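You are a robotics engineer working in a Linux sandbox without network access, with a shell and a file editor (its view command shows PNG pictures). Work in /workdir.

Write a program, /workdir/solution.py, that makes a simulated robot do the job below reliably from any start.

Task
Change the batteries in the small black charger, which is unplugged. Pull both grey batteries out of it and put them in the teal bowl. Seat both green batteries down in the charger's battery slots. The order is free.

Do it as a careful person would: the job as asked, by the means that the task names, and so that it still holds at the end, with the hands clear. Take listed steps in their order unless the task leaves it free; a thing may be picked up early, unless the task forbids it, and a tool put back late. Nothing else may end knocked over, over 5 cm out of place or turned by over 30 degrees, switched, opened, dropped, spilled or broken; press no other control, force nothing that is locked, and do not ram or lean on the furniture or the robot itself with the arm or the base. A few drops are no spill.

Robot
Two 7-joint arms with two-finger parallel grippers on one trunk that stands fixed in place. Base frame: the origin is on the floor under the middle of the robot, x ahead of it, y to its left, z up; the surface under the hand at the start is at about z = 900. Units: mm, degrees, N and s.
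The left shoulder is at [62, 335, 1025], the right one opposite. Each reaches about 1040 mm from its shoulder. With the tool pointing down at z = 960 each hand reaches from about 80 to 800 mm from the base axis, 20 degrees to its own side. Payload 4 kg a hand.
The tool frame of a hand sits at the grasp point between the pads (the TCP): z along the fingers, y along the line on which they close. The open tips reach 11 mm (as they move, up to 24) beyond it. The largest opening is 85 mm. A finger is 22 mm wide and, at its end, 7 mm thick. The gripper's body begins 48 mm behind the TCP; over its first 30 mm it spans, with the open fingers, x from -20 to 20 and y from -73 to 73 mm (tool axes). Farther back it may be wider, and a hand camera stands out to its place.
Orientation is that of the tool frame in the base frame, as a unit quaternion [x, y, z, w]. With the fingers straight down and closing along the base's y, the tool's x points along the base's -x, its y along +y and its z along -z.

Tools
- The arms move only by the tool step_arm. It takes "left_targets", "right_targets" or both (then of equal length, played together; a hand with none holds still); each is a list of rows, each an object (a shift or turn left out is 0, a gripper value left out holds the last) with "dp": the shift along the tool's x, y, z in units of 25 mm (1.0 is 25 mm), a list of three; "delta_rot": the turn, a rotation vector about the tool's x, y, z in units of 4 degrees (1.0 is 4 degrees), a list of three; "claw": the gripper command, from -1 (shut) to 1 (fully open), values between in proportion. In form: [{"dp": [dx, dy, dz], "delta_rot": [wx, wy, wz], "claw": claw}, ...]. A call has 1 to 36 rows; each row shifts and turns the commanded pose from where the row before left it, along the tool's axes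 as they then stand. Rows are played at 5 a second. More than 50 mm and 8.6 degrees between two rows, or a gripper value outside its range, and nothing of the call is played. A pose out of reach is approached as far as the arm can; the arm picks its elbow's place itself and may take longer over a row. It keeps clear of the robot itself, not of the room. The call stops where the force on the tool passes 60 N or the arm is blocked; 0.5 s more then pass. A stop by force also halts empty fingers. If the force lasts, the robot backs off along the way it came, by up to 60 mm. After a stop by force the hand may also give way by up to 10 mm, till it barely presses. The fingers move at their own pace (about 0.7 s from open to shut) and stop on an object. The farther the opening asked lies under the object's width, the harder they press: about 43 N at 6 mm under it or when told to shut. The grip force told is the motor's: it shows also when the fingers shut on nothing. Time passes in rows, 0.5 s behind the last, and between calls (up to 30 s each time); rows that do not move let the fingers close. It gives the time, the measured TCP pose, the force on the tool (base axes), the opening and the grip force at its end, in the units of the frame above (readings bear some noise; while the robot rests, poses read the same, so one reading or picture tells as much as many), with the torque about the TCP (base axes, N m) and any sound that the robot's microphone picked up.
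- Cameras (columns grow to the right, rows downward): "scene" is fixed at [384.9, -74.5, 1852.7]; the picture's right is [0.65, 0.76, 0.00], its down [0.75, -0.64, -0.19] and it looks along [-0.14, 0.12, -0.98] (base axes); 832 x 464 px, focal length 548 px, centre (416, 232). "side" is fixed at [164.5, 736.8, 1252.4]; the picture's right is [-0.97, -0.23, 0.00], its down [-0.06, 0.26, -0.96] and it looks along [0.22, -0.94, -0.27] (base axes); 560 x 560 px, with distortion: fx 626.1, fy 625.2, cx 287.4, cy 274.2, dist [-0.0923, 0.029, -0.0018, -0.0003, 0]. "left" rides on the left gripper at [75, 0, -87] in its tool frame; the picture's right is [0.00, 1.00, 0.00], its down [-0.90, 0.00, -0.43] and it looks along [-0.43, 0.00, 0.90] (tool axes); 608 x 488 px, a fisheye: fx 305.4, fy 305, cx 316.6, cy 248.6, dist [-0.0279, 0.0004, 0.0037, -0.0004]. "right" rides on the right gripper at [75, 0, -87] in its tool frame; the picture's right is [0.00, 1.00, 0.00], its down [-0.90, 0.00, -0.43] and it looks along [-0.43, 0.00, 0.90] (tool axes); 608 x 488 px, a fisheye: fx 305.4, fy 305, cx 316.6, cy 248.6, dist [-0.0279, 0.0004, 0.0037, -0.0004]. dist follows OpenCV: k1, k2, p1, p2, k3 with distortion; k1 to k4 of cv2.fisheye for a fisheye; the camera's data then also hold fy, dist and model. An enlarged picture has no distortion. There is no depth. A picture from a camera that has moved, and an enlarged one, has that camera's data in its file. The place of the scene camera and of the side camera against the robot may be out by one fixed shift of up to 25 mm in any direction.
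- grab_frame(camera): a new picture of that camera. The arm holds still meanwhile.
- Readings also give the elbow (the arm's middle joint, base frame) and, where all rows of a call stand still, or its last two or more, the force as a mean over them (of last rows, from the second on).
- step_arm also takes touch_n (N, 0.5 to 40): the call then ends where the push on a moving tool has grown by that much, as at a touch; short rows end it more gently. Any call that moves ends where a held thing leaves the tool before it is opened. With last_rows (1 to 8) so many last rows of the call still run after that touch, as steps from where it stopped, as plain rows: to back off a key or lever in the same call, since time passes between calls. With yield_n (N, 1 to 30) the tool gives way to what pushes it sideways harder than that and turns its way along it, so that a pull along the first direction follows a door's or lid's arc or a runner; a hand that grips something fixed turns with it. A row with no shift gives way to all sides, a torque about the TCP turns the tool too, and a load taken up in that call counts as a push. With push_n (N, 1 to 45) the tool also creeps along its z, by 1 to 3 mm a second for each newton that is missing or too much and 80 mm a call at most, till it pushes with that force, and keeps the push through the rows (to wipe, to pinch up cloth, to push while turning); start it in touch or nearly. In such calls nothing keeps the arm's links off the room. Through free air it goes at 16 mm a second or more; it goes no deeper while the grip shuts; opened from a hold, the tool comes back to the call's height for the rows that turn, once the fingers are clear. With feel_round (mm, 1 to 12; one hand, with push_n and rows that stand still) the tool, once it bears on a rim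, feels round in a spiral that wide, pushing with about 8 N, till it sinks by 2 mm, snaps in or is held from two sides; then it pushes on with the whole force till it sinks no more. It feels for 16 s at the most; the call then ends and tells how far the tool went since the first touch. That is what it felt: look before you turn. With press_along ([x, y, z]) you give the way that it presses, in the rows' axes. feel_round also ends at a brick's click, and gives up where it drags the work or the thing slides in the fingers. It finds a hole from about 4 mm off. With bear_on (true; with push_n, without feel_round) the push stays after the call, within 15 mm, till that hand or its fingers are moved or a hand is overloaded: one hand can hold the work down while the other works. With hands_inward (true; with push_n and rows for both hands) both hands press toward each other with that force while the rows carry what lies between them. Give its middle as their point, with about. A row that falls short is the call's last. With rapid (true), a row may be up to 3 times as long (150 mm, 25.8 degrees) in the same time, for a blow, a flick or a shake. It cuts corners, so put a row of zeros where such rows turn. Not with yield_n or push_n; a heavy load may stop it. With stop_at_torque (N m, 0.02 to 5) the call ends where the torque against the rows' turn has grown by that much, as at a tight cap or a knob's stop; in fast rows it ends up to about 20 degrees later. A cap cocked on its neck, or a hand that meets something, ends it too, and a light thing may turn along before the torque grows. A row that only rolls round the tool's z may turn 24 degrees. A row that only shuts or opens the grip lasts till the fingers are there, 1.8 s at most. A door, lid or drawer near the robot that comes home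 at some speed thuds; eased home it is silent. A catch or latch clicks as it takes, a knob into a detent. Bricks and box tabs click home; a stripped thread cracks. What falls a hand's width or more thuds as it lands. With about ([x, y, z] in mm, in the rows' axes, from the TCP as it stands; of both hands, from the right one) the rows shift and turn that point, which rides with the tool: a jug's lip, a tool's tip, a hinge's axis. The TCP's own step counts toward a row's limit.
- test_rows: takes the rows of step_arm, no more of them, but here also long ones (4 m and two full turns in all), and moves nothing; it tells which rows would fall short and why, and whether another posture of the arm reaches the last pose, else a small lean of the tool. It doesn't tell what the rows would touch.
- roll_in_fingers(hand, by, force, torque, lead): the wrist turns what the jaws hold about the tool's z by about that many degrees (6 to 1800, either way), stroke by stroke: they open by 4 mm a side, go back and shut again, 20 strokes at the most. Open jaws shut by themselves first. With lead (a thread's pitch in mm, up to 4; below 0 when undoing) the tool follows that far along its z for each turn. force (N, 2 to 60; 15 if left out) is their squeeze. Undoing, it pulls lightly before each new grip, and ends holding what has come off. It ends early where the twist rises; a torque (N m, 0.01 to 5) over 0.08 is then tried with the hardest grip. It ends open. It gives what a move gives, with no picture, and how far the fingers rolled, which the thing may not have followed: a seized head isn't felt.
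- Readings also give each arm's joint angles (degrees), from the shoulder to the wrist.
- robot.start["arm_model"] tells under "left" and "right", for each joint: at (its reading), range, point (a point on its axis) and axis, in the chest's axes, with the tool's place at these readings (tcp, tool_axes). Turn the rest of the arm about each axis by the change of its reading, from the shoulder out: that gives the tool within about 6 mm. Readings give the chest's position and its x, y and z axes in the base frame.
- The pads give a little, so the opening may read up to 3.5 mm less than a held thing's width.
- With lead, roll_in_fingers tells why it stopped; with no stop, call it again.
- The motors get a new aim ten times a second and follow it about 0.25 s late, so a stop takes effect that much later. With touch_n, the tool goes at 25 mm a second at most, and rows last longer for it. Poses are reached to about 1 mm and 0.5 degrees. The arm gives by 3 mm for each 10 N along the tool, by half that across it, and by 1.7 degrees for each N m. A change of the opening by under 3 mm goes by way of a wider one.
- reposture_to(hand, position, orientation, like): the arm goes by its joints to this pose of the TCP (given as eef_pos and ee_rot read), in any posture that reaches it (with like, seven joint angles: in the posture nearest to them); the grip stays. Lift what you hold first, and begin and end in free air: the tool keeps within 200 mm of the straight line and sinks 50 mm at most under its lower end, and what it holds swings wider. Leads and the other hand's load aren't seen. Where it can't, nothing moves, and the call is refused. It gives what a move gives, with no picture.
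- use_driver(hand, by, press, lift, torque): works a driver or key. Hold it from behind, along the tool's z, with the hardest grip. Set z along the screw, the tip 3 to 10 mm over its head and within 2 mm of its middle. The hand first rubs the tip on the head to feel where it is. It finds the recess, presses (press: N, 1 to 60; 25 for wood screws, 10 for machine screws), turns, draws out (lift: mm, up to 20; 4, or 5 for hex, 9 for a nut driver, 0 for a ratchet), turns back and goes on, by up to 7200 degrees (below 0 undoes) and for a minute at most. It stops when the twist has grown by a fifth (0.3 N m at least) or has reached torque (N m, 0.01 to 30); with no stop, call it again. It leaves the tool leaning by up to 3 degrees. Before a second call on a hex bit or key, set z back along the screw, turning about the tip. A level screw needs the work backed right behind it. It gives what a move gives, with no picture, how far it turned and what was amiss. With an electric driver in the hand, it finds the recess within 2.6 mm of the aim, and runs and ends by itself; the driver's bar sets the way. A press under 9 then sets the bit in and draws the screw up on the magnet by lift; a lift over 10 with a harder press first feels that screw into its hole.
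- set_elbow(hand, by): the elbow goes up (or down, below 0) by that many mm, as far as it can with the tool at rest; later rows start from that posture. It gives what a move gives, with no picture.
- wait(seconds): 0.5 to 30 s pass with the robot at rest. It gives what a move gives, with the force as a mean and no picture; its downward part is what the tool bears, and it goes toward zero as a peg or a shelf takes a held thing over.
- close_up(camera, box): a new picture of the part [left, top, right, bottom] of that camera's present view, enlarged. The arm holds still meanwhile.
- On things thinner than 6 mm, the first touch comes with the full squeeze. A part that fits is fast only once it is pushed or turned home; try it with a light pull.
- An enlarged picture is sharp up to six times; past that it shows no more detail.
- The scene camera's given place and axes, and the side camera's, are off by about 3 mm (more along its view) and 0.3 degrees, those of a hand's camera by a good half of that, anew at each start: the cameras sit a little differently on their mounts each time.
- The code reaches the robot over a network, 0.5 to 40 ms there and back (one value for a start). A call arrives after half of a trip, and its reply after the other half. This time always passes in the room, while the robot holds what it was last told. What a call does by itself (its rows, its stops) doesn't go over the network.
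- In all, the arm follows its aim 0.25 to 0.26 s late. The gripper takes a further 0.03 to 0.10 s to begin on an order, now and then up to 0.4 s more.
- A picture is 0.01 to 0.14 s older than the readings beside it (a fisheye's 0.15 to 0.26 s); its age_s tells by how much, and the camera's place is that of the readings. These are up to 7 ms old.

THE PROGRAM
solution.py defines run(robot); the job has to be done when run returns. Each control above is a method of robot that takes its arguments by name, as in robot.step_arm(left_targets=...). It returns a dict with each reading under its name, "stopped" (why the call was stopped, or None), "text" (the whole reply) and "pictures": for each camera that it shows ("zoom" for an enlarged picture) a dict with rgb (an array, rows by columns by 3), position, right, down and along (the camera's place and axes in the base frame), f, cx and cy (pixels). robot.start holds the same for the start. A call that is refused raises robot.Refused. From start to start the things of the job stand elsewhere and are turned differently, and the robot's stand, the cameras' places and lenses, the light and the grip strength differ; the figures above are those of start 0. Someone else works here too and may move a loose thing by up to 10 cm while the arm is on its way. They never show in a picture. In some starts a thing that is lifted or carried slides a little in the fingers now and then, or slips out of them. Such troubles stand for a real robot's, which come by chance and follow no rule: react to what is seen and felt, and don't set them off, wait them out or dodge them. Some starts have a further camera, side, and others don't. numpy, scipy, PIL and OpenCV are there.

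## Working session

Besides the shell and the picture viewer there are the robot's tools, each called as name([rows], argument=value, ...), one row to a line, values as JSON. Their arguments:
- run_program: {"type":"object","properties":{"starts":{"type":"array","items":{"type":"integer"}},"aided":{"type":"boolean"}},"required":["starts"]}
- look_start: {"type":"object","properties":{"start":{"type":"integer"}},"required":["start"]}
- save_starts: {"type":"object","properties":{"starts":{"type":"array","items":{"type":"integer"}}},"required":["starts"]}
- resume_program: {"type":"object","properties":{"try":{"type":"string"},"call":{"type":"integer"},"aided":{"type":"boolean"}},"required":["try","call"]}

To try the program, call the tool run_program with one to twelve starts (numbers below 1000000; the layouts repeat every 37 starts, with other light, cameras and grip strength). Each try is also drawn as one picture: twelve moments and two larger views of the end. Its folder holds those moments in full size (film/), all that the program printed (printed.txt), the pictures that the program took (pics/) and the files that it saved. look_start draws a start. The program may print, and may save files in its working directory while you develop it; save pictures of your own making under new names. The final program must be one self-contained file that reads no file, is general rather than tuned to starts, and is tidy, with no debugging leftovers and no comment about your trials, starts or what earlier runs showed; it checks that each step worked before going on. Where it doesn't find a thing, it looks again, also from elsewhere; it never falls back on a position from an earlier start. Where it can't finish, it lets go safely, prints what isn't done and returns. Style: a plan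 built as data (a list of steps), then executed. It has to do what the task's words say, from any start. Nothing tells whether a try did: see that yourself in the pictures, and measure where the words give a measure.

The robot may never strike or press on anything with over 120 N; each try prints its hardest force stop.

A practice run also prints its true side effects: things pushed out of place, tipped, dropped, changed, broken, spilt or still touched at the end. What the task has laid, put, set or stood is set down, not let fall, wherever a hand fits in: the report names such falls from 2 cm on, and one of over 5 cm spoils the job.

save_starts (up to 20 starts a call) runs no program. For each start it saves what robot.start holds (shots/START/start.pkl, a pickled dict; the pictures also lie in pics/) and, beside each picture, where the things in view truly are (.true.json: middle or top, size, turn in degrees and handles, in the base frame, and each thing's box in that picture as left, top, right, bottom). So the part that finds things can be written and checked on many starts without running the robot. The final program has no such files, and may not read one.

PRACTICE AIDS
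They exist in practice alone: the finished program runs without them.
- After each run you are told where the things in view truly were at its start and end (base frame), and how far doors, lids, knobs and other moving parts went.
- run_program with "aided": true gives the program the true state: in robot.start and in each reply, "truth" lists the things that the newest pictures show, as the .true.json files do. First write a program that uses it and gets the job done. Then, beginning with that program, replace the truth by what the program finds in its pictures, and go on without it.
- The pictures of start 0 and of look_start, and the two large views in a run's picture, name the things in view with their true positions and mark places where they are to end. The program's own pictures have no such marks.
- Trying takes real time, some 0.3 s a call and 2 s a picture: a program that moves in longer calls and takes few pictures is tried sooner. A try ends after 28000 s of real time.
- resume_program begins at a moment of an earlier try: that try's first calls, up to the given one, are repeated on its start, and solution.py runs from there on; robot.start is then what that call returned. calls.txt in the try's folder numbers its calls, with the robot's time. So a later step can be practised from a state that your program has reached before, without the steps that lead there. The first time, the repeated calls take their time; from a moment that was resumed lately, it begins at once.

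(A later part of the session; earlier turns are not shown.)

```bash
cd /workdir; cat > summ.py <<'E'
import json,glob,pickle,sys
import numpy as np
def things(s):
    T={}
    for f in glob.glob(f'shots/{s}/pics/*.true.json'):
        for t in json.load(open(f))['things']:
            c=tuple(t.get('centre',t.get('top')))
            T[(t['name'],c)]=t
    return T
if __name__=='__main__':
  for s in range(37):
    d=pickle.load(open(f'shots/{s}/start.pkl','rb'))
    T=things(s)
    print('==',s,list(d['pictures']),d['left_eef_pos'],d['left_ee_rot'],d['right_eef_pos'],d['right_ee_rot'])
    oth=[]
    for (n,c),t in sorted(T.items()):
        if n in('spent battery','rechargeable battery','battery charger','battery charger bay') or 'bowl' in n:
            print('   ',n,c,t.get('size'),t.get('yaw'),t.get('tilt'))
        else: oth.append(n)
    print('    others:',oth)
E
python3 summ.py
```

```text
== 0 ['scene', 'right', 'left', 'side'] [332.9, 175.2, 1179.8] [0.0, 1.0, 0.0, 0.0] [436.9, -142.6, 1132.5] [0.0, 1.0, 0.0, 0.0]
    battery charger (580.0, 30.0, 916.0) [75.0, 105.0, 32.0] -90.0 0
    battery charger bay (587.0, 30.0, 921.0) [50.0, 54.0] -90.0 None
    rechargeable battery (342.0, 225.0, 907.0) [14.0, 50.0, 14.0] 90.0 0
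    rechargeable battery (456.0, 219.0, 907.0) [14.0, 50.0, 14.0] 90.0 0
    spent battery (587.0, 18.0, 932.0) [14.0, 50.0, 14.0] 90.0 0
    spent battery (587.0, 42.0, 932.0) [14.0, 50.0, 14.0] 90.0 0
    teal baby bowl (340.0, -133.0, 921.0) [112.0, 112.0, 41.0] -40.0 0
    others: ['battery charger cord', 'battery charger left contact spring', 'battery charger plug', 'battery charger right contact spring', 'can crusher lever', 'dog unit drawer', 'empty drink can', 'iron', 'iron heat dial']
== 1 ['scene', 'right', 'left', 'side'] [386.4, 249.0, 1194.5] [0.0, 1.0, 0.0, 0.0] [355.0, -124.9, 1192.6] [0.0, 1.0, 0.0, 0.0]
    battery charger (630.0, -20.0, 916.0) [75.0, 105.0, 32.0] -90.0 0
    battery charger bay (637.0, -20.0, 921.0) [50.0, 54.0] -90.0 None
    rechargeable battery (399.0, 141.0, 907.0) [14.0, 50.0, 14.0] 90.0 0
    rechargeable battery (557.0, 304.0, 907.0) [14.0, 50.0, 14.0] 90.0 0
    spent battery (637.0, -32.0, 932.0) [14.0, 50.0, 14.0] 90.0 0
    spent battery (637.0, -8.0, 932.0) [14.0, 50.0, 14.0] 90.0 0
    teal baby bowl (386.0, -41.0, 921.0) [112.0, 112.0, 41.0] 141.0 0
    others: ['battery charger left contact spring', 'battery charger right contact spring', 'empty drink can', 'face flannel', 'iron', 'iron heat dial']
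== 2 ['scene', 'right', 'left', 'side'] [433.2, 154.1, 1132.6] [-0.001, 1.0, -0.001, 0.0] [357.0, -117.9, 1192.7] [0.0, 1.0, 0.0, 0.0]
    battery charger (580.0, 30.0, 916.0) [75.0, 105.0, 32.0] -90.0 0
    battery charger bay (587.0, 30.0, 921.0) [50.0, 54.0] -90.0 None
    rechargeable battery (432.0, 20.0, 907.0) [14.0, 50.0, 14.0] 90.0 0
    rechargeable battery (489.0, 160.0, 907.0) [14.0, 50.0, 14.0] 90.0 0
    spent battery (586.0, 42.0, 932.0) [14.0, 50.0, 14.0] 90.0 0
    spent battery (587.0, 18.0, 932.0) [14.0, 50.0, 14.0] 90.0 0
    teal baby bowl (577.0, -289.0, 921.0) [112.0, 112.0, 41.0] -30.0 0
    others: ['battery charger cord', 'battery charger left contact spring', 'battery charger plug', 'battery charger right contact spring', 'can crusher lever', 'empty drink can', 'iron', 'iron heat dial', 'nappy unit top drawer']
== 3 ['scene', 'right', 'left', 'side'] [405.1, 217.8, 1160.6] [0.0, 1.0, 0.0, 0.0] [364.2, -93.9, 1169.4] [0.0, 1.0, 0.0, 0.0]
    battery charger (580.0, 80.0, 916.0) [75.0, 105.0, 32.0] -90.0 0
    battery charger bay (587.0, 80.0, 921.0) [50.0, 54.0] -90.0 None
    rechargeable battery (497.0, 154.0, 907.0) [14.0, 50.0, 14.0] 90.0 0
    rechargeable battery (537.0, 273.0, 907.0) [14.0, 50.0, 14.0] 90.0 0
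    spent battery (587.0, 68.0, 932.0) [14.0, 50.0, 14.0] 90.0 0
    spent battery (587.0, 92.0, 932.0) [14.0, 50.0, 14.0] 90.0 0
    teal baby bowl (646.0, -205.0, 921.0) [112.0, 112.0, 41.0] -165.0 0
    others: ['battery charger cord', 'battery charger left contact spring', 'battery charger plug', 'battery charger right contact spring', 'can crusher lever', 'empty drink can', 'iron', 'iron heat dial', 'nappy unit top drawer']
== 4 ['scene', 'right', 'left', 'side'] [408.7, 210.5, 1132.5] [0.0, 1.0, 0.0, 0.0] [441.8, -127.6, 1132.3] [0.0, 1.0, 0.0, 0.0]
    battery charger (530.0, 30.0, 916.0) [75.0, 105.0, 32.0] -90.0 0
    battery charger bay (537.0, 30.0, 921.0) [50.0, 54.0] -90.0 None
    rechargeable battery (438.0, 203.0, 907.0) [14.0, 50.0, 14.0] 90.0 0
    rechargeable battery (517.0, 131.0, 907.0) [14.0, 50.0, 14.0] 90.0 0
    spent battery (537.0, 18.0, 932.0) [14.0, 50.0, 14.0] 90.0 0
    spent battery (537.0, 42.0, 932.0) [14.0, 50.0, 14.0] 90.0 0
    teal baby bowl (580.0, -117.0, 921.0) [112.0, 112.0, 41.0] 43.0 0
    others: ['battery charger cord', 'battery charger left contact spring', 'battery charger plug', 'battery charger right contact spring', 'can crusher lever', 'empty drink can', 'face flannel', 'iron', 'iron heat dial']
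== 5 ['scene', 'right', 'left', 'side'] [410.5, 206.9, 1132.6] [0.0, 1.0, -0.001, 0.001] [445.0, -115.8, 1132.3] [0.0, 1.0, 0.0, 0.0]
    battery charger (530.0, 30.0, 916.0) [75.0, 105.0, 32.0] -90.0 0
    battery charger bay (537.0, 30.0, 921.0) [50.0, 54.0] -90.0 None
    rechargeable battery (331.0, 84.0, 907.0) [14.0, 50.0, 14.0] 90.0 0
    rechargeable battery (365.0, 180.0, 907.0) [14.0, 50.0, 14.0] 90.0 0
    spent battery (537.0, 18.0, 932.0) [14.0, 50.0, 14.0] 90.0 0
    spent battery (537.0, 42.0, 932.0) [14.0, 50.0, 14.0] 90.0 0
    teal baby bowl (387.0, -77.0, 921.0) [112.0, 112.0, 41.0] -159.0 0
    others: ['battery charger cord', 'battery charger left contact spring', 'battery charger plug', 'battery charger right contact spring', 'can crusher lever', 'empty drink can', 'iron', 'iron heat dial', 'nappy unit top drawer']
== 6 ['scene', 'right', 'left', 'side'] [416.9, 193.5, 1132.5] [0.0, 1.0, 0.0, 0.0] [437.1, -142.5, 1132.5] [0.0, 1.0, 0.0, 0.0]
    battery charger (630.0, 30.0, 916.0) [75.0, 105.0, 32.0] -90.0 0
    battery charger bay (637.0, 30.0, 921.0) [50.0, 54.0] -90.0 None
    rechargeable battery (449.0, 297.0, 907.0) [14.0, 50.0, 14.0] 90.0 0
    rechargeable battery (599.0, -73.0, 907.0) [14.0, 50.0, 14.0] 90.0 0
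    spent battery (637.0, 18.0, 932.0) [14.0, 50.0, 14.0] 90.0 0
    spent battery (637.0, 42.0, 932.0) [14.0, 50.0, 14.0] 90.0 0
    teal baby bowl (623.0, -226.0, 921.0) [112.0, 112.0, 41.0] -126.0 0
    others: ['battery charger cord', 'battery charger left contact spring', 'battery charger right contact spring', 'can crusher lever', 'empty drink can', 'iron', 'iron heat dial']
== 7 ['scene', 'right', 'left', 'side'] [324.6, 189.9, 1199.8] [0.0, 1.0, 0.0, 0.0] [440.1, -133.8, 1132.3] [0.0, 1.0, 0.0, 0.0]
    battery charger (530.0, 30.0, 916.0) [75.0, 105.0, 32.0] -90.0 0
    battery charger bay (537.0, 30.0, 921.0) [50.0, 54.0] -90.0 None
    rechargeable battery (324.0, 322.0, 907.0) [14.0, 50.0, 14.0] 90.0 0
    rechargeable battery (558.0, 136.0, 907.0) [14.0, 50.0, 14.0] 90.0 0
    spent battery (537.0, 18.0, 932.0) [14.0, 50.0, 14.0] 90.0 0
    spent battery (537.0, 42.0, 932.0) [14.0, 50.0, 14.0] 90.0 0
    teal baby bowl (347.0, -69.0, 921.0) [112.0, 112.0, 41.0] 128.0 0
    others: ['battery charger cord', 'battery charger left contact spring', 'battery charger plug', 'battery charger right contact spring', 'can crusher lever', 'dog unit drawer', 'empty drink can', 'iron', 'iron heat dial']
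== 8 ['scene', 'right', 'left', 'side'] [397.4, 231.5, 1132.1] [0.0, 1.0, 0.0, 0.0] [368.2, -77.6, 1132.0] [0.0, 1.0, 0.0, 0.0]
    battery charger (630.0, 30.0, 916.0) [75.0, 105.0, 32.0] -90.0 0
    battery charger bay (637.0, 30.0, 921.0) [50.0, 54.0] -90.0 None
    rechargeable battery (469.0, 133.0, 907.0) [14.0, 50.0, 14.0] 90.0 0
    rechargeable battery (526.0, 294.0, 907.0) [14.0, 50.0, 14.0] 90.0 0
    spent battery (637.0, 18.0, 932.0) [14.0, 50.0, 14.0] 90.0 0
    spent battery (637.0, 42.0, 932.0) [14.0, 50.0, 14.0] 90.0 0
    teal baby bowl (416.0, -89.0, 921.0) [112.0, 112.0, 41.0] -42.0 0
    others: ['battery charger cord', 'battery charger left contact spring', 'battery charger right contact spring', 'empty drink can', 'face flannel', 'iron', 'iron heat dial', 'nappy unit top drawer']
== 9 ['scene', 'right', 'left', 'side'] [315.6, 204.8, 1208.1] [0.0, 1.0, 0.0, 0.0] [424.4, -177.1, 1132.3] [0.0, 1.0, 0.0, 0.0]
    battery charger (530.0, 30.0, 916.0) [75.0, 105.0, 32.0] -90.0 0
    battery charger bay (537.0, 30.0, 921.0) [50.0, 54.0] -90.0 None
    rechargeable battery (274.0, 233.0, 907.0) [14.0, 50.0, 14.0] 90.0 0
    rechargeable battery (420.0, -36.0, 907.0) [14.0, 50.0, 14.0] 90.0 0
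    spent battery (536.0, 42.0, 932.0) [14.0, 50.0, 14.0] 90.0 0
    spent battery (537.0, 18.0, 932.0) [14.0, 50.0, 14.0] 90.0 0
    teal baby bowl (293.0, -46.0, 921.0) [112.0, 112.0, 41.0] -119.0 0
    others: ['battery charger cord', 'battery charger left contact spring', 'battery charger plug', 'battery charger right contact spring', 'can crusher lever', 'empty drink can', 'iron', 'iron heat dial']
== 10 ['scene', 'right', 'left', 'side'] [359.7, 109.8, 1157.9] [0.0, 1.0, 0.0, 0.0] [343.7, -152.9, 1191.8] [0.0, 1.0, 0.0, 0.0]
    battery charger (580.0, 30.0, 916.0) [75.0, 105.0, 32.0] -90.0 0
    battery charger bay (587.0, 30.0, 921.0) [50.0, 54.0] -90.0 None
    rechargeable battery (296.0, -12.0, 907.0) [14.0, 50.0, 14.0] 90.0 0
    rechargeable battery (446.0, 120.0, 907.0) [14.0, 50.0, 14.0] 90.0 0
    spent battery (587.0, 18.0, 932.0) [14.0, 50.0, 14.0] 90.0 0
    spent battery (587.0, 42.0, 932.0) [14.0, 50.0, 14.0] 90.0 0
    teal baby bowl (516.0, -320.0, 921.0) [112.0, 112.0, 41.0] 3.0 0
    others: ['battery charger cord', 'battery charger left contact spring', 'battery charger right contact spring', 'can crusher lever', 'empty drink can', 'iron', 'iron heat dial', 'nappy unit top drawer']
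== 11 ['scene', 'right', 'left', 'side'] [386.6, 248.9, 1155.0] [0.0, 1.0, 0.0, 0.0] [373.5, -45.3, 1132.2] [0.0, 1.0, 0.0, 0.0]
    battery charger (530.0, 30.0, 916.0) [75.0, 105.0, 32.0] -90.0 0
    battery charger bay (537.0, 30.0, 921.0) [50.0, 54.0] -90.0 None
    rechargeable battery (404.0, 218.0, 907.0) [14.0, 50.0, 14.0] 90.0 0
    rechargeable battery (439.0, 311.0, 907.0) [14.0, 50.0, 14.0] 90.0 0
    spent battery (537.0, 18.0, 932.0) [14.0, 50.0, 14.0] 90.0 0
    spent battery (537.0, 42.0, 932.0) [14.0, 50.0, 14.0] 90.0 0
    teal baby bowl (489.0, -91.0, 921.0) [112.0, 112.0, 41.0] -80.0 0
    others: ['battery charger cord', 'battery charger left contact spring', 'battery charger plug', 'battery charger right contact spring', 'can crusher lever', 'empty drink can', 'face flannel', 'iron', 'iron heat dial']
== 12 ['scene', 'right', 'left', 'side'] [371.9, 270.4, 1179.2] [0.0, 1.0, 0.0, 0.0] [371.3, -60.4, 1132.2] [0.0, 1.0, 0.0, 0.0]
    battery charger (630.0, 80.0, 916.0) [75.0, 105.0, 32.0] -90.0 0
    battery charger bay (637.0, 80.0, 921.0) [50.0, 54.0] -90.0 None
    rechargeable battery (369.0, 279.0, 907.0) [14.0, 50.0, 14.0] 90.0 0
    rechargeable battery (484.0, 62.0, 907.0) [14.0, 50.0, 14.0] 90.0 0
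    spent battery (637.0, 68.0, 932.0) [14.0, 50.0, 14.0] 90.0 0
    spent battery (637.0, 92.0, 932.0) [14.0, 50.0, 14.0] 90.0 0
    teal baby bowl (412.0, -88.0, 921.0) [112.0, 112.0, 41.0] 89.0 0
    others: ['battery charger cord', 'battery charger left contact spring', 'battery charger right contact spring', 'can crusher lever', 'empty drink can', 'iron', 'iron heat dial']
== 13 ['scene', 'right', 'left', 'side'] [395.0, 235.4, 1132.4] [0.0, 1.0, 0.0, 0.0] [347.4, -144.5, 1172.3] [0.0, 1.0, 0.0, 0.0]
    battery charger (580.0, 30.0, 916.0) [75.0, 105.0, 32.0] -90.0 0
    battery charger bay (587.0, 30.0, 921.0) [50.0, 54.0] -90.0 None
    rechargeable battery (409.0, 384.0, 907.0) [14.0, 50.0, 14.0] 90.0 0
    rechargeable battery (566.0, -56.0, 907.0) [14.0, 50.0, 14.0] 90.0 0
    spent battery (587.0, 18.0, 932.0) [14.0, 50.0, 14.0] 90.0 0
    spent battery (587.0, 42.0, 932.0) [14.0, 50.0, 14.0] 90.0 0
    teal baby bowl (573.0, -205.0, 921.0) [112.0, 112.0, 41.0] 27.0 0
    others: ['battery charger cord', 'battery charger left contact spring', 'battery charger right contact spring', 'can crusher lever', 'empty drink can', 'face flannel', 'iron', 'iron heat dial', 'nappy unit top drawer']
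== 14 ['scene', 'right', 'left', 'side'] [361.0, 105.9, 1179.9] [-0.001, 1.0, 0.0, 0.0] [398.9, -228.7, 1157.1] [0.0, 1.0, 0.0, 0.0]
    battery charger (580.0, -20.0, 916.0) [75.0, 105.0, 32.0] -90.0 0
    battery charger bay (587.0, -20.0, 921.0) [50.0, 54.0] -90.0 None
    rechargeable battery (362.0, 50.0, 907.0) [14.0, 50.0, 14.0] 90.0 0
    rechargeable battery (505.0, -81.0, 907.0) [14.0, 50.0, 14.0] 90.0 0
    spent battery (587.0, -32.0, 932.0) [14.0, 50.0, 14.0] 90.0 0
    spent battery (587.0, -8.0, 932.0) [14.0, 50.0, 14.0] 90.0 0
    teal baby bowl (388.0, -117.0, 921.0) [112.0, 112.0, 41.0] -73.0 0
    others: ['battery charger cord', 'battery charger left contact spring', 'battery charger right contact spring', 'can crusher lever', 'dog unit drawer', 'empty drink can', 'iron', 'iron heat dial']
== 15 ['scene', 'right', 'left', 'side'] [409.1, 210.3, 1132.5] [0.0, 1.0, 0.0, 0.0] [427.0, -170.7, 1132.4] [0.0, 1.0, 0.001, 0.001]
    battery charger (530.0, 30.0, 916.0) [75.0, 105.0, 32.0] -90.0 0
    battery charger bay (537.0, 30.0, 921.0) [50.0, 54.0] -90.0 None
    rechargeable battery (303.0, -130.0, 907.0) [14.0, 50.0, 14.0] 90.0 0
    rechargeable battery (306.0, 230.0, 907.0) [14.0, 50.0, 14.0] 90.0 0
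    spent battery (537.0, 18.0, 932.0) [14.0, 50.0, 14.0] 90.0 0
    spent battery (537.0, 42.0, 932.0) [14.0, 50.0, 14.0] 90.0 0
    teal baby bowl (489.0, -208.0, 921.0) [112.0, 112.0, 41.0] -130.0 0
    others: ['battery charger cord', 'battery charger left contact spring', 'battery charger plug', 'battery charger right contact spring', 'can crusher lever', 'empty drink can', 'face flannel', 'iron', 'iron heat dial']
== 16 ['scene', 'right', 'left', 'side'] [408.2, 211.3, 1132.4] [0.0, 1.0, 0.0, 0.001] [356.7, -119.6, 1218.6] [0.0, 1.0, 0.0, 0.0]
    battery charger (580.0, 30.0, 916.0) [75.0, 105.0, 32.0] -90.0 0
    battery charger bay (587.0, 30.0, 921.0) [50.0, 54.0] -90.0 None
    rechargeable battery (304.0, 14.0, 907.0) [14.0, 50.0, 14.0] 90.0 0
    rechargeable battery (427.0, 333.0, 907.0) [14.0, 50.0, 14.0] 90.0 0
    spent battery (587.0, 18.0, 932.0) [14.0, 50.0, 14.0] 90.0 0
    spent battery (587.0, 42.0, 932.0) [14.0, 50.0, 14.0] 90.0 0
    teal baby bowl (460.0, -99.0, 921.0) [112.0, 112.0, 41.0] 58.0 0
    others: ['battery charger cord', 'battery charger left contact spring', 'battery charger right contact spring', 'can crusher lever', 'empty drink can', 'face flannel', 'iron', 'iron heat dial', 'nappy unit top drawer']
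== 17 ['scene', 'right', 'left', 'side'] [313.1, 208.6, 1232.3] [0.0, 1.0, 0.0, 0.0] [367.5, -80.4, 1132.4] [0.0, 1.0, 0.0, 0.0]
    battery charger (530.0, 30.0, 916.0) [75.0, 105.0, 32.0] -90.0 0
    battery charger bay (537.0, 30.0, 921.0) [50.0, 54.0] -90.0 None
    rechargeable battery (246.0, 342.0, 907.0) [14.0, 50.0, 14.0] 90.0 0
    rechargeable battery (472.0, 114.0, 907.0) [14.0, 50.0, 14.0] 90.0 0
    spent battery (537.0, 18.0, 932.0) [14.0, 50.0, 14.0] 90.0 0
    spent battery (537.0, 42.0, 932.0) [14.0, 50.0, 14.0] 90.0 0
    teal baby bowl (396.0, -106.0, 921.0) [112.0, 112.0, 41.0] -113.0 0
    others: ['battery charger cord', 'battery charger left contact spring', 'battery charger plug', 'battery charger right contact spring', 'can crusher lever', 'empty drink can', 'iron', 'iron heat dial']
== 18 ['scene', 'right', 'left', 'side'] [425.6, 173.9, 1132.2] [0.0, 1.0, 0.0, 0.0] [392.6, -239.7, 1152.7] [0.0, 1.0, 0.0, 0.0]
    battery charger (630.0, 30.0, 916.0) [75.0, 105.0, 32.0] -90.0 0
< truncated lines 165-171 >
..., 'iron', 'iron heat dial', 'nappy unit top drawer']
== 19 ['scene', 'right', 'left', 'side'] [303.0, 223.0, 1213.2] [0.0, 1.0, 0.0, 0.0] [434.4, -150.8, 1132.6] [0.0, 1.0, 0.001, 0.0]
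    battery charger (580.0, 30.0, 916.0) [75.0, 105.0, 32.0] -90.0 0
    battery charger bay (587.0, 30.0, 921.0) [50.0, 54.0] -90.0 None
    rechargeable battery (332.0, 271.0, 907.0) [14.0, 50.0, 14.0] 90.0 0
    rechargeable battery (477.0, 182.0, 907.0) [14.0, 50.0, 14.0] 90.0 0
    spent battery (587.0, 18.0, 932.0) [14.0, 50.0, 14.0] 90.0 0
    spent battery (587.0, 42.0, 932.0) [14.0, 50.0, 14.0] 90.0 0
    teal baby bowl (566.0, -127.0, 921.0) [112.0, 112.0, 41.0] 45.0 0
    others: ['battery charger cord', 'battery charger left contact spring', 'battery charger plug', 'battery charger right contact spring', 'can crusher lever', 'dog unit drawer', 'empty drink can', 'iron', 'iron heat dial']
== 20 ['scene', 'right', 'left', 'side'] [391.6, 240.8, 1184.0] [0.0, 1.0, 0.0, 0.0] [368.5, -75.9, 1185.6] [0.0, 1.0, 0.0, 0.0]
    battery charger (630.0, 30.0, 916.0) [75.0, 105.0, 32.0] -90.0 0
    battery charger bay (637.0, 30.0, 921.0) [50.0, 54.0] -90.0 None
    rechargeable battery (368.0, 177.0, 907.0) [14.0, 50.0, 14.0] 90.0 0
    rechargeable battery (540.0, 223.0, 907.0) [14.0, 50.0, 14.0] 90.0 0
    spent battery (637.0, 18.0, 932.0) [14.0, 50.0, 14.0] 90.0 0
    spent battery (637.0, 42.0, 932.0) [14.0, 50.0, 14.0] 90.0 0
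    teal baby bowl (405.0, 75.0, 921.0) [112.0, 112.0, 41.0] -3.0 0
    others: ['battery charger left contact spring', 'battery charger right contact spring', 'empty drink can', 'iron', 'iron heat dial']
== 21 ['scene', 'right', 'left', 'side'] [308.6, 214.9, 1227.6] [0.0, 1.0, 0.0, 0.0] [371.0, -62.1, 1171.7] [0.0, 1.0, 0.0, 0.0]
    battery charger (580.0, 30.0, 916.0) [75.0, 105.0, 32.0] -90.0 0
    battery charger bay (587.0, 30.0, 921.0) [50.0, 54.0] -90.0 None
    rechargeable battery (376.0, 276.0, 907.0) [14.0, 50.0, 14.0] 90.0 0
    rechargeable battery (440.0, 225.0, 907.0) [14.0, 50.0, 14.0] 90.0 0
    spent battery (587.0, 18.0, 932.0) [14.0, 50.0, 14.0] 90.0 0
    spent battery (587.0, 42.0, 932.0) [14.0, 50.0, 14.0] 90.0 0
    teal baby bowl (702.0, -106.0, 921.0) [112.0, 112.0, 41.0] 107.0 0
    others: ['battery charger cord', 'battery charger left contact spring', 'battery charger right contact spring', 'can crusher lever', 'empty drink can', 'iron heat dial']
== 22 ['scene', 'right', 'left', 'side'] [340.0, 160.8, 1198.7] [-0.001, 1.0, -0.002, -0.001] [417.5, -192.6, 1156.2] [0.0, 1.0, 0.0, 0.0]
    battery charger (580.0, -20.0, 916.0) [75.0, 105.0, 32.0] -90.0 0
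    battery charger bay (587.0, -20.0, 921.0) [50.0, 54.0] -90.0 None
    rechargeable battery (309.0, -140.0, 907.0) [14.0, 50.0, 14.0] 90.0 0
    rechargeable battery (336.0, 274.0, 907.0) [14.0, 50.0, 14.0] 90.0 0
    spent battery (587.0, -32.0, 932.0) [14.0, 50.0, 14.0] 90.0 0
    spent battery (587.0, -8.0, 932.0) [14.0, 50.0, 14.0] 90.0 0
    teal baby bowl (430.0, -77.0, 921.0) [112.0, 112.0, 41.0] 139.0 0
    others: ['battery charger cord', 'battery charger left contact spring', 'battery charger plug', 'battery charger right contact spring', 'can crusher lever', 'dog unit drawer', 'empty drink can', 'iron', 'iron heat dial']
== 23 ['scene', 'right', 'left', 'side'] [430.1, 162.5, 1132.4] [0.0, 1.0, 0.0, 0.0] [420.5, -186.0, 1132.6] [0.0, 1.0, 0.001, 0.001]
    battery charger (580.0, 30.0, 916.0) [75.0, 105.0, 32.0] -90.0 0
    battery charger bay (587.0, 30.0, 921.0) [50.0, 54.0] -90.0 None
    rechargeable battery (387.0, 34.0, 907.0) [14.0, 50.0, 14.0] 90.0 0
    rechargeable battery (442.0, 348.0, 907.0) [14.0, 50.0, 14.0] 90.0 0
    spent battery (587.0, 18.0, 932.0) [14.0, 50.0, 14.0] 90.0 0
    spent battery (587.0, 42.0, 932.0) [14.0, 50.0, 14.0] 90.0 0
    teal baby bowl (620.0, -285.0, 921.0) [112.0, 112.0, 41.0] -142.0 0
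    others: ['battery charger cord', 'battery charger left contact spring', 'battery charger right contact spring', 'can crusher lever', 'dog unit drawer', 'empty drink can', 'iron', 'iron heat dial', 'nappy unit top drawer']
== 24 ['scene', 'right', 'left', 'side'] [408.1, 212.4, 1132.6] [0.0, 1.0, 0.0, 0.001] [363.0, -98.8, 1191.8] [0.0, 1.0, 0.0, 0.0]
    battery charger (580.0, 80.0, 916.0) [75.0, 105.0, 32.0] -90.0 0
    battery charger bay (587.0, 80.0, 921.0) [50.0, 54.0] -90.0 None
    rechargeable battery (307.0, 183.0, 907.0) [14.0, 50.0, 14.0] 90.0 0
    rechargeable battery (330.0, 29.0, 907.0) [14.0, 50.0, 14.0] 90.0 0
    spent battery (587.0, 68.0, 932.0) [14.0, 50.0, 14.0] 90.0 0
    spent battery (587.0, 92.0, 932.0) [14.0, 50.0, 14.0] 90.0 0
    teal baby bowl (447.0, -59.0, 921.0) [112.0, 112.0, 41.0] 139.0 0
    others: ['battery charger cord', 'battery charger left contact spring', 'battery charger plug', 'battery charger right contact spring', 'can crusher lever', 'empty drink can', 'iron', 'iron heat dial']
== 25 ['scene', 'right', 'left', 'side'] [410.8, 206.4, 1132.2] [0.0, 1.0, 0.0, 0.0] [346.2, -147.4, 1189.0] [0.0, 1.0, 0.0, 0.0]
    battery charger (580.0, 30.0, 916.0) [75.0, 105.0, 32.0] -90.0 0
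    battery charger bay (587.0, 30.0, 921.0) [50.0, 54.0] -90.0 None
    rechargeable battery (361.0, 26.0, 907.0) [14.0, 50.0, 14.0] 90.0 0
    rechargeable battery (447.0, 315.0, 907.0) [14.0, 50.0, 14.0] 90.0 0
    spent battery (587.0, 18.0, 932.0) [14.0, 50.0, 14.0] 90.0 0
    spent battery (587.0, 42.0, 932.0) [14.0, 50.0, 14.0] 90.0 0
    teal baby bowl (553.0, -191.0, 921.0) [112.0, 112.0, 41.0] -139.0 0
    others: ['battery charger cord', 'battery charger left contact spring', 'battery charger right contact spring', 'can crusher lever', 'empty drink can', 'face flannel', 'iron', 'iron heat dial', 'nappy unit top drawer']
== 26 ['scene', 'right', 'left', 'side'] [380.4, 258.4, 1159.2] [0.0, 1.0, 0.0, 0.0] [357.4, -118.0, 1175.6] [0.0, 1.0, 0.0, 0.0]
    battery charger (580.0, 30.0, 916.0) [75.0, 105.0, 32.0] -90.0 0
    battery charger bay (587.0, 30.0, 921.0) [50.0, 54.0] -90.0 None
    rechargeable battery (342.0, 248.0, 907.0) [14.0, 50.0, 14.0] 90.0 0
    rechargeable battery (446.0, 85.0, 907.0) [14.0, 50.0, 14.0] 90.0 0
    spent battery (587.0, 18.0, 932.0) [14.0, 50.0, 14.0] 90.0 0
    spent battery (587.0, 42.0, 932.0) [14.0, 50.0, 14.0] 90.0 0
    teal baby bowl (413.0, -125.0, 921.0) [112.0, 112.0, 41.0] -13.0 0
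    others: ['battery charger cord', 'battery charger left contact spring', 'battery charger right contact spring', 'can crusher lever', 'empty drink can', 'face flannel', 'iron', 'iron heat dial', 'nappy unit top drawer']
== 27 ['scene', 'right', 'left', 'side'] [385.8, 250.4, 1152.8] [-0.001, 1.0, 0.0, 0.001] [369.0, -72.4, 1160.5] [0.0, 1.0, 0.0, 0.0]
    battery charger (530.0, 80.0, 916.0) [75.0, 105.0, 32.0] -90.0 0
    battery charger bay (537.0, 80.0, 921.0) [50.0, 54.0] -90.0 None
    rechargeable battery (250.0, 263.0, 907.0) [14.0, 50.0, 14.0] 90.0 0
    rechargeable battery (465.0, 14.0, 907.0) [14.0, 50.0, 14.0] 90.0 0
    spent battery (536.0, 92.0, 932.0) [14.0, 50.0, 14.0] 90.0 0
    spent battery (537.0, 68.0, 932.0) [14.0, 50.0, 14.0] 90.0 0
    teal baby bowl (322.0, -21.0, 921.0) [112.0, 112.0, 41.0] -49.0 0
    others: ['battery charger cord', 'battery charger left contact spring', 'battery charger plug', 'battery charger right contact spring', 'can crusher lever', 'empty drink can', 'face flannel', 'iron', 'iron heat dial']
== 28 ['scene', 'right', 'left', 'side'] [362.7, 98.6, 1187.3] [0.001, 1.0, 0.001, 0.001] [332.7, -175.4, 1211.2] [0.0, 1.0, 0.0, 0.0]
    battery charger (530.0, -20.0, 916.0) [75.0, 105.0, 32.0] -90.0 0
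    battery charger bay (537.0, -20.0, 921.0) [50.0, 54.0] -90.0 None
    rechargeable battery (401.0, -134.0, 907.0) [14.0, 50.0, 14.0] 90.0 0
    rechargeable battery (426.0, 247.0, 907.0) [14.0, 50.0, 14.0] 90.0 0
    spent battery (537.0, -32.0, 932.0) [14.0, 50.0, 14.0] 90.0 0
    spent battery (537.0, -8.0, 932.0) [14.0, 50.0, 14.0] 90.0 0
    teal baby bowl (532.0, -279.0, 921.0) [112.0, 112.0, 41.0] -17.0 0
    others: ['battery charger cord', 'battery charger left contact spring', 'battery charger plug', 'battery charger right contact spring', 'can crusher lever', 'empty drink can', 'iron', 'iron heat dial']
== 29 ['scene', 'right', 'left', 'side'] [360.7, 106.1, 1157.2] [0.0, 1.0, 0.0, 0.0] [402.1, -223.2, 1132.4] [0.0, 1.0, 0.0, 0.0]
    battery charger (580.0, -20.0, 916.0) [75.0, 105.0, 32.0] -90.0 0
    battery charger bay (587.0, -20.0, 921.0) [50.0, 54.0] -90.0 None
    rechargeable battery (318.0, 137.0, 907.0) [14.0, 50.0, 14.0] 90.0 0
    rechargeable battery (630.0, 54.0, 907.0) [14.0, 50.0, 14.0] 90.0 0
    spent battery (587.0, -32.0, 932.0) [14.0, 50.0, 14.0] 90.0 0
    spent battery (587.0, -8.0, 932.0) [14.0, 50.0, 14.0] 90.0 0
    teal baby bowl (351.0, -152.0, 921.0) [112.0, 112.0, 41.0] 175.0 0
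    others: ['battery charger cord', 'battery charger left contact spring', 'battery charger right contact spring', 'can crusher lever', 'dog unit drawer', 'empty drink can', 'iron', 'iron heat dial', 'nappy unit top drawer']
== 30 ['scene', 'right', 'left', 'side'] [356.2, 291.3, 1181.5] [0.0, 1.0, 0.0, 0.0] [370.0, -68.4, 1132.2] [0.0, 1.0, 0.0, 0.0]
    battery charger (530.0, 80.0, 916.0) [75.0, 105.0, 32.0] -90.0 0
    battery charger bay (537.0, 80.0, 921.0) [50.0, 54.0] -90.0 None
    rechargeable battery (360.0, 378.0, 907.0) [14.0, 50.0, 14.0] 90.0 0
    rechargeable battery (405.0, 73.0, 907.0) [14.0, 50.0, 14.0] 90.0 0
    spent battery (537.0, 68.0, 932.0) [14.0, 50.0, 14.0] 90.0 0
    spent battery (537.0, 92.0, 932.0) [14.0, 50.0, 14.0] 90.0 0
    teal baby bowl (351.0, -81.0, 921.0) [112.0, 112.0, 41.0] -2.0 0
    others: ['battery charger cord', 'battery charger left contact spring', 'battery charger plug', 'battery charger right contact spring', 'can crusher lever', 'empty drink can', 'face flannel', 'iron', 'iron heat dial']
== 31 ['scene', 'right', 'left', 'side'] [358.6, 287.9, 1209.2] [0.0, 1.0, 0.0, 0.0] [364.8, -91.6, 1198.6] [0.0, 1.0, 0.0, 0.0]
    battery charger (580.0, 80.0, 916.0) [75.0, 105.0, 32.0] -90.0 0
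    battery charger bay (587.0, 80.0, 921.0) [50.0, 54.0] -90.0 None
    rechargeable battery (436.0, 293.0, 907.0) [14.0, 50.0, 14.0] 90.0 0
    rechargeable battery (498.0, 211.0, 907.0) [14.0, 50.0, 14.0] 90.0 0
    spent battery (587.0, 68.0, 932.0) [14.0, 50.0, 14.0] 90.0 0
    spent battery (587.0, 92.0, 932.0) [14.0, 50.0, 14.0] 90.0 0
    teal baby bowl (365.0, -32.0, 921.0) [112.0, 112.0, 41.0] -75.0 0
    others: ['battery charger cord', 'battery charger left contact spring', 'battery charger right contact spring', 'can crusher lever', 'empty drink can', 'iron', 'iron heat dial']
== 32 ['scene', 'right', 'left', 'side'] [373.5, 267.9, 1192.4] [0.0, 1.0, 0.0, 0.0] [447.3, -107.3, 1132.3] [0.0, 1.0, 0.0, 0.0]
    battery charger (530.0, 30.0, 916.0) [75.0, 105.0, 32.0] -90.0 0
    battery charger bay (537.0, 30.0, 921.0) [50.0, 54.0] -90.0 None
    rechargeable battery (263.0, 225.0, 907.0) [14.0, 50.0, 14.0] 90.0 0
    rechargeable battery (441.0, 179.0, 907.0) [14.0, 50.0, 14.0] 90.0 0
    spent battery (537.0, 18.0, 932.0) [14.0, 50.0, 14.0] 90.0 0
    spent battery (537.0, 42.0, 932.0) [14.0, 50.0, 14.0] 90.0 0
    teal baby bowl (328.0, -82.0, 921.0) [112.0, 112.0, 41.0] 14.0 0
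    others: ['battery charger cord', 'battery charger left contact spring', 'battery charger plug', 'battery charger right contact spring', 'can crusher lever', 'empty drink can', 'face flannel', 'iron', 'iron heat dial']
== 33 ['scene', 'right', 'left', 'side'] [377.8, 262.2, 1185.1] [0.0, 1.0, 0.0, 0.0] [454.9, -66.6, 1132.1] [0.0, 1.0, 0.0, 0.0]
    battery charger (630.0, 80.0, 916.0) [75.0, 105.0, 32.0] -90.0 0
    battery charger bay (637.0, 80.0, 921.0) [50.0, 54.0] -90.0 None
    rechargeable battery (460.0, 227.0, 907.0) [14.0, 50.0, 14.0] 90.0 0
    rechargeable battery (483.0, 436.0, 907.0) [14.0, 50.0, 14.0] 90.0 0
    spent battery (637.0, 68.0, 932.0) [14.0, 50.0, 14.0] 90.0 0
    spent battery (637.0, 92.0, 932.0) [14.0, 50.0, 14.0] 90.0 0
    teal baby bowl (410.0, 6.0, 921.0) [112.0, 112.0, 41.0] -121.0 0
    others: ['battery charger cord', 'battery charger left contact spring', 'battery charger plug', 'battery charger right contact spring', 'can crusher lever', 'dog unit drawer', 'empty drink can', 'iron', 'iron heat dial']
== 34 ['scene', 'right', 'left', 'side'] [440.6, 131.1, 1132.2] [0.0, 1.0, 0.0, 0.0] [411.9, -204.4, 1132.4] [0.0, 1.0, 0.0, 0.0]
    battery charger (630.0, -20.0, 916.0) [75.0, 105.0, 32.0] -90.0 0
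    battery charger bay (637.0, -20.0, 921.0) [50.0, 54.0] -90.0 None
    rechargeable battery (401.0, -216.0, 907.0) [14.0, 50.0, 14.0] 90.0 0
    rechargeable battery (438.0, 318.0, 907.0) [14.0, 50.0, 14.0] 90.0 0
    spent battery (637.0, -32.0, 932.0) [14.0, 50.0, 14.0] 90.0 0
    spent battery (637.0, -8.0, 932.0) [14.0, 50.0, 14.0] 90.0 0
    teal baby bowl (717.0, -287.0, 921.0) [112.0, 112.0, 41.0] -108.0 0
    others: ['battery charger cord', 'battery charger left contact spring', 'battery charger right contact spring', 'can crusher lever', 'dog unit drawer', 'empty drink can', 'iron', 'iron heat dial', 'nappy unit top drawer']
== 35 ['scene', 'right', 'left', 'side'] [368.7, 274.9, 1182.6] [-0.001, 1.0, 0.0, 0.0] [372.5, -53.2, 1153.5] [0.0, 1.0, 0.001, 0.0]
    battery charger (580.0, 30.0, 916.0) [75.0, 105.0, 32.0] -90.0 0
    battery charger bay (587.0, 30.0, 921.0) [50.0, 54.0] -90.0 None
    rechargeable battery (362.0, 366.0, 907.0) [14.0, 50.0, 14.0] 90.0 0
    rechargeable battery (485.0, 154.0, 907.0) [14.0, 50.0, 14.0] 90.0 0
    spent battery (586.0, 42.0, 932.0) [14.0, 50.0, 14.0] 90.0 0
    spent battery (587.0, 18.0, 932.0) [14.0, 50.0, 14.0] 90.0 0
    teal baby bowl (501.0, -140.0, 921.0) [112.0, 112.0, 41.0] 47.0 0
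    others: ['battery charger cord', 'battery charger left contact spring', 'battery charger right contact spring', 'empty drink can', 'face flannel', 'iron', 'iron heat dial', 'nappy unit top drawer']
== 36 ['scene', 'right', 'left', 'side'] [386.0, 250.2, 1191.0] [0.0, 1.0, 0.0, 0.0] [366.5, -84.9, 1189.4] [0.0, 1.0, 0.0, 0.0]
    battery charger (580.0, 30.0, 916.0) [75.0, 105.0, 32.0] -90.0 0
    battery charger bay (587.0, 30.0, 921.0) [50.0, 54.0] -90.0 None
    rechargeable battery (358.0, 334.0, 907.0) [14.0, 50.0, 14.0] 90.0 0
    rechargeable battery (402.0, -13.0, 907.0) [14.0, 50.0, 14.0] 90.0 0
    spent battery (587.0, 18.0, 932.0) [14.0, 50.0, 14.0] 90.0 0
    spent battery (587.0, 42.0, 932.0) [14.0, 50.0, 14.0] 90.0 0
    teal baby bowl (623.0, -125.0, 921.0) [112.0, 112.0, 41.0] -117.0 0
    others: ['battery charger cord', 'battery charger left contact spring', 'battery charger right contact spring', 'can crusher lever', 'empty drink can', 'face flannel', 'iron', 'iron heat dial', 'nappy unit top drawer']
```

```bash
cd /workdir; mkdir -p v; cat > mont.py <<'E'
import pickle,sys,cv2,numpy as np
def load(s): return pickle.load(open(f'shots/{s}/start.pkl','rb'))
def mont(ims,cols,scale=1.0):
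    ims=[cv2.resize(i,None,fx=scale,fy=scale,interpolation=cv2.INTER_AREA) if scale!=1 else i for i in ims]
    h=max(i.shape[0] for i in ims);w=max(i.shape[1] for i in ims)
    rows=(len(ims)+cols-1)//cols
    o=np.zeros((rows*h,cols*w,3),np.uint8)
    for k,i in enumerate(ims): o[k//cols*h:k//cols*h+i.shape[0],k%cols*w:k%cols*w+i.shape[1]]=i
    return o
def save(n,rgb): cv2.imwrite(n,rgb[...,::-1])
if __name__=='__main__':
    save('v/m1.png',mont([load(s)['pictures']['scene']['rgb'] for s in range(1,13)],3,0.7))
    save('v/m2.png',mont([load(s)['pictures']['left']['rgb'] for s in range(1,13)],4,0.75))
E
python3 mont.py
```

```text
(no output)
```

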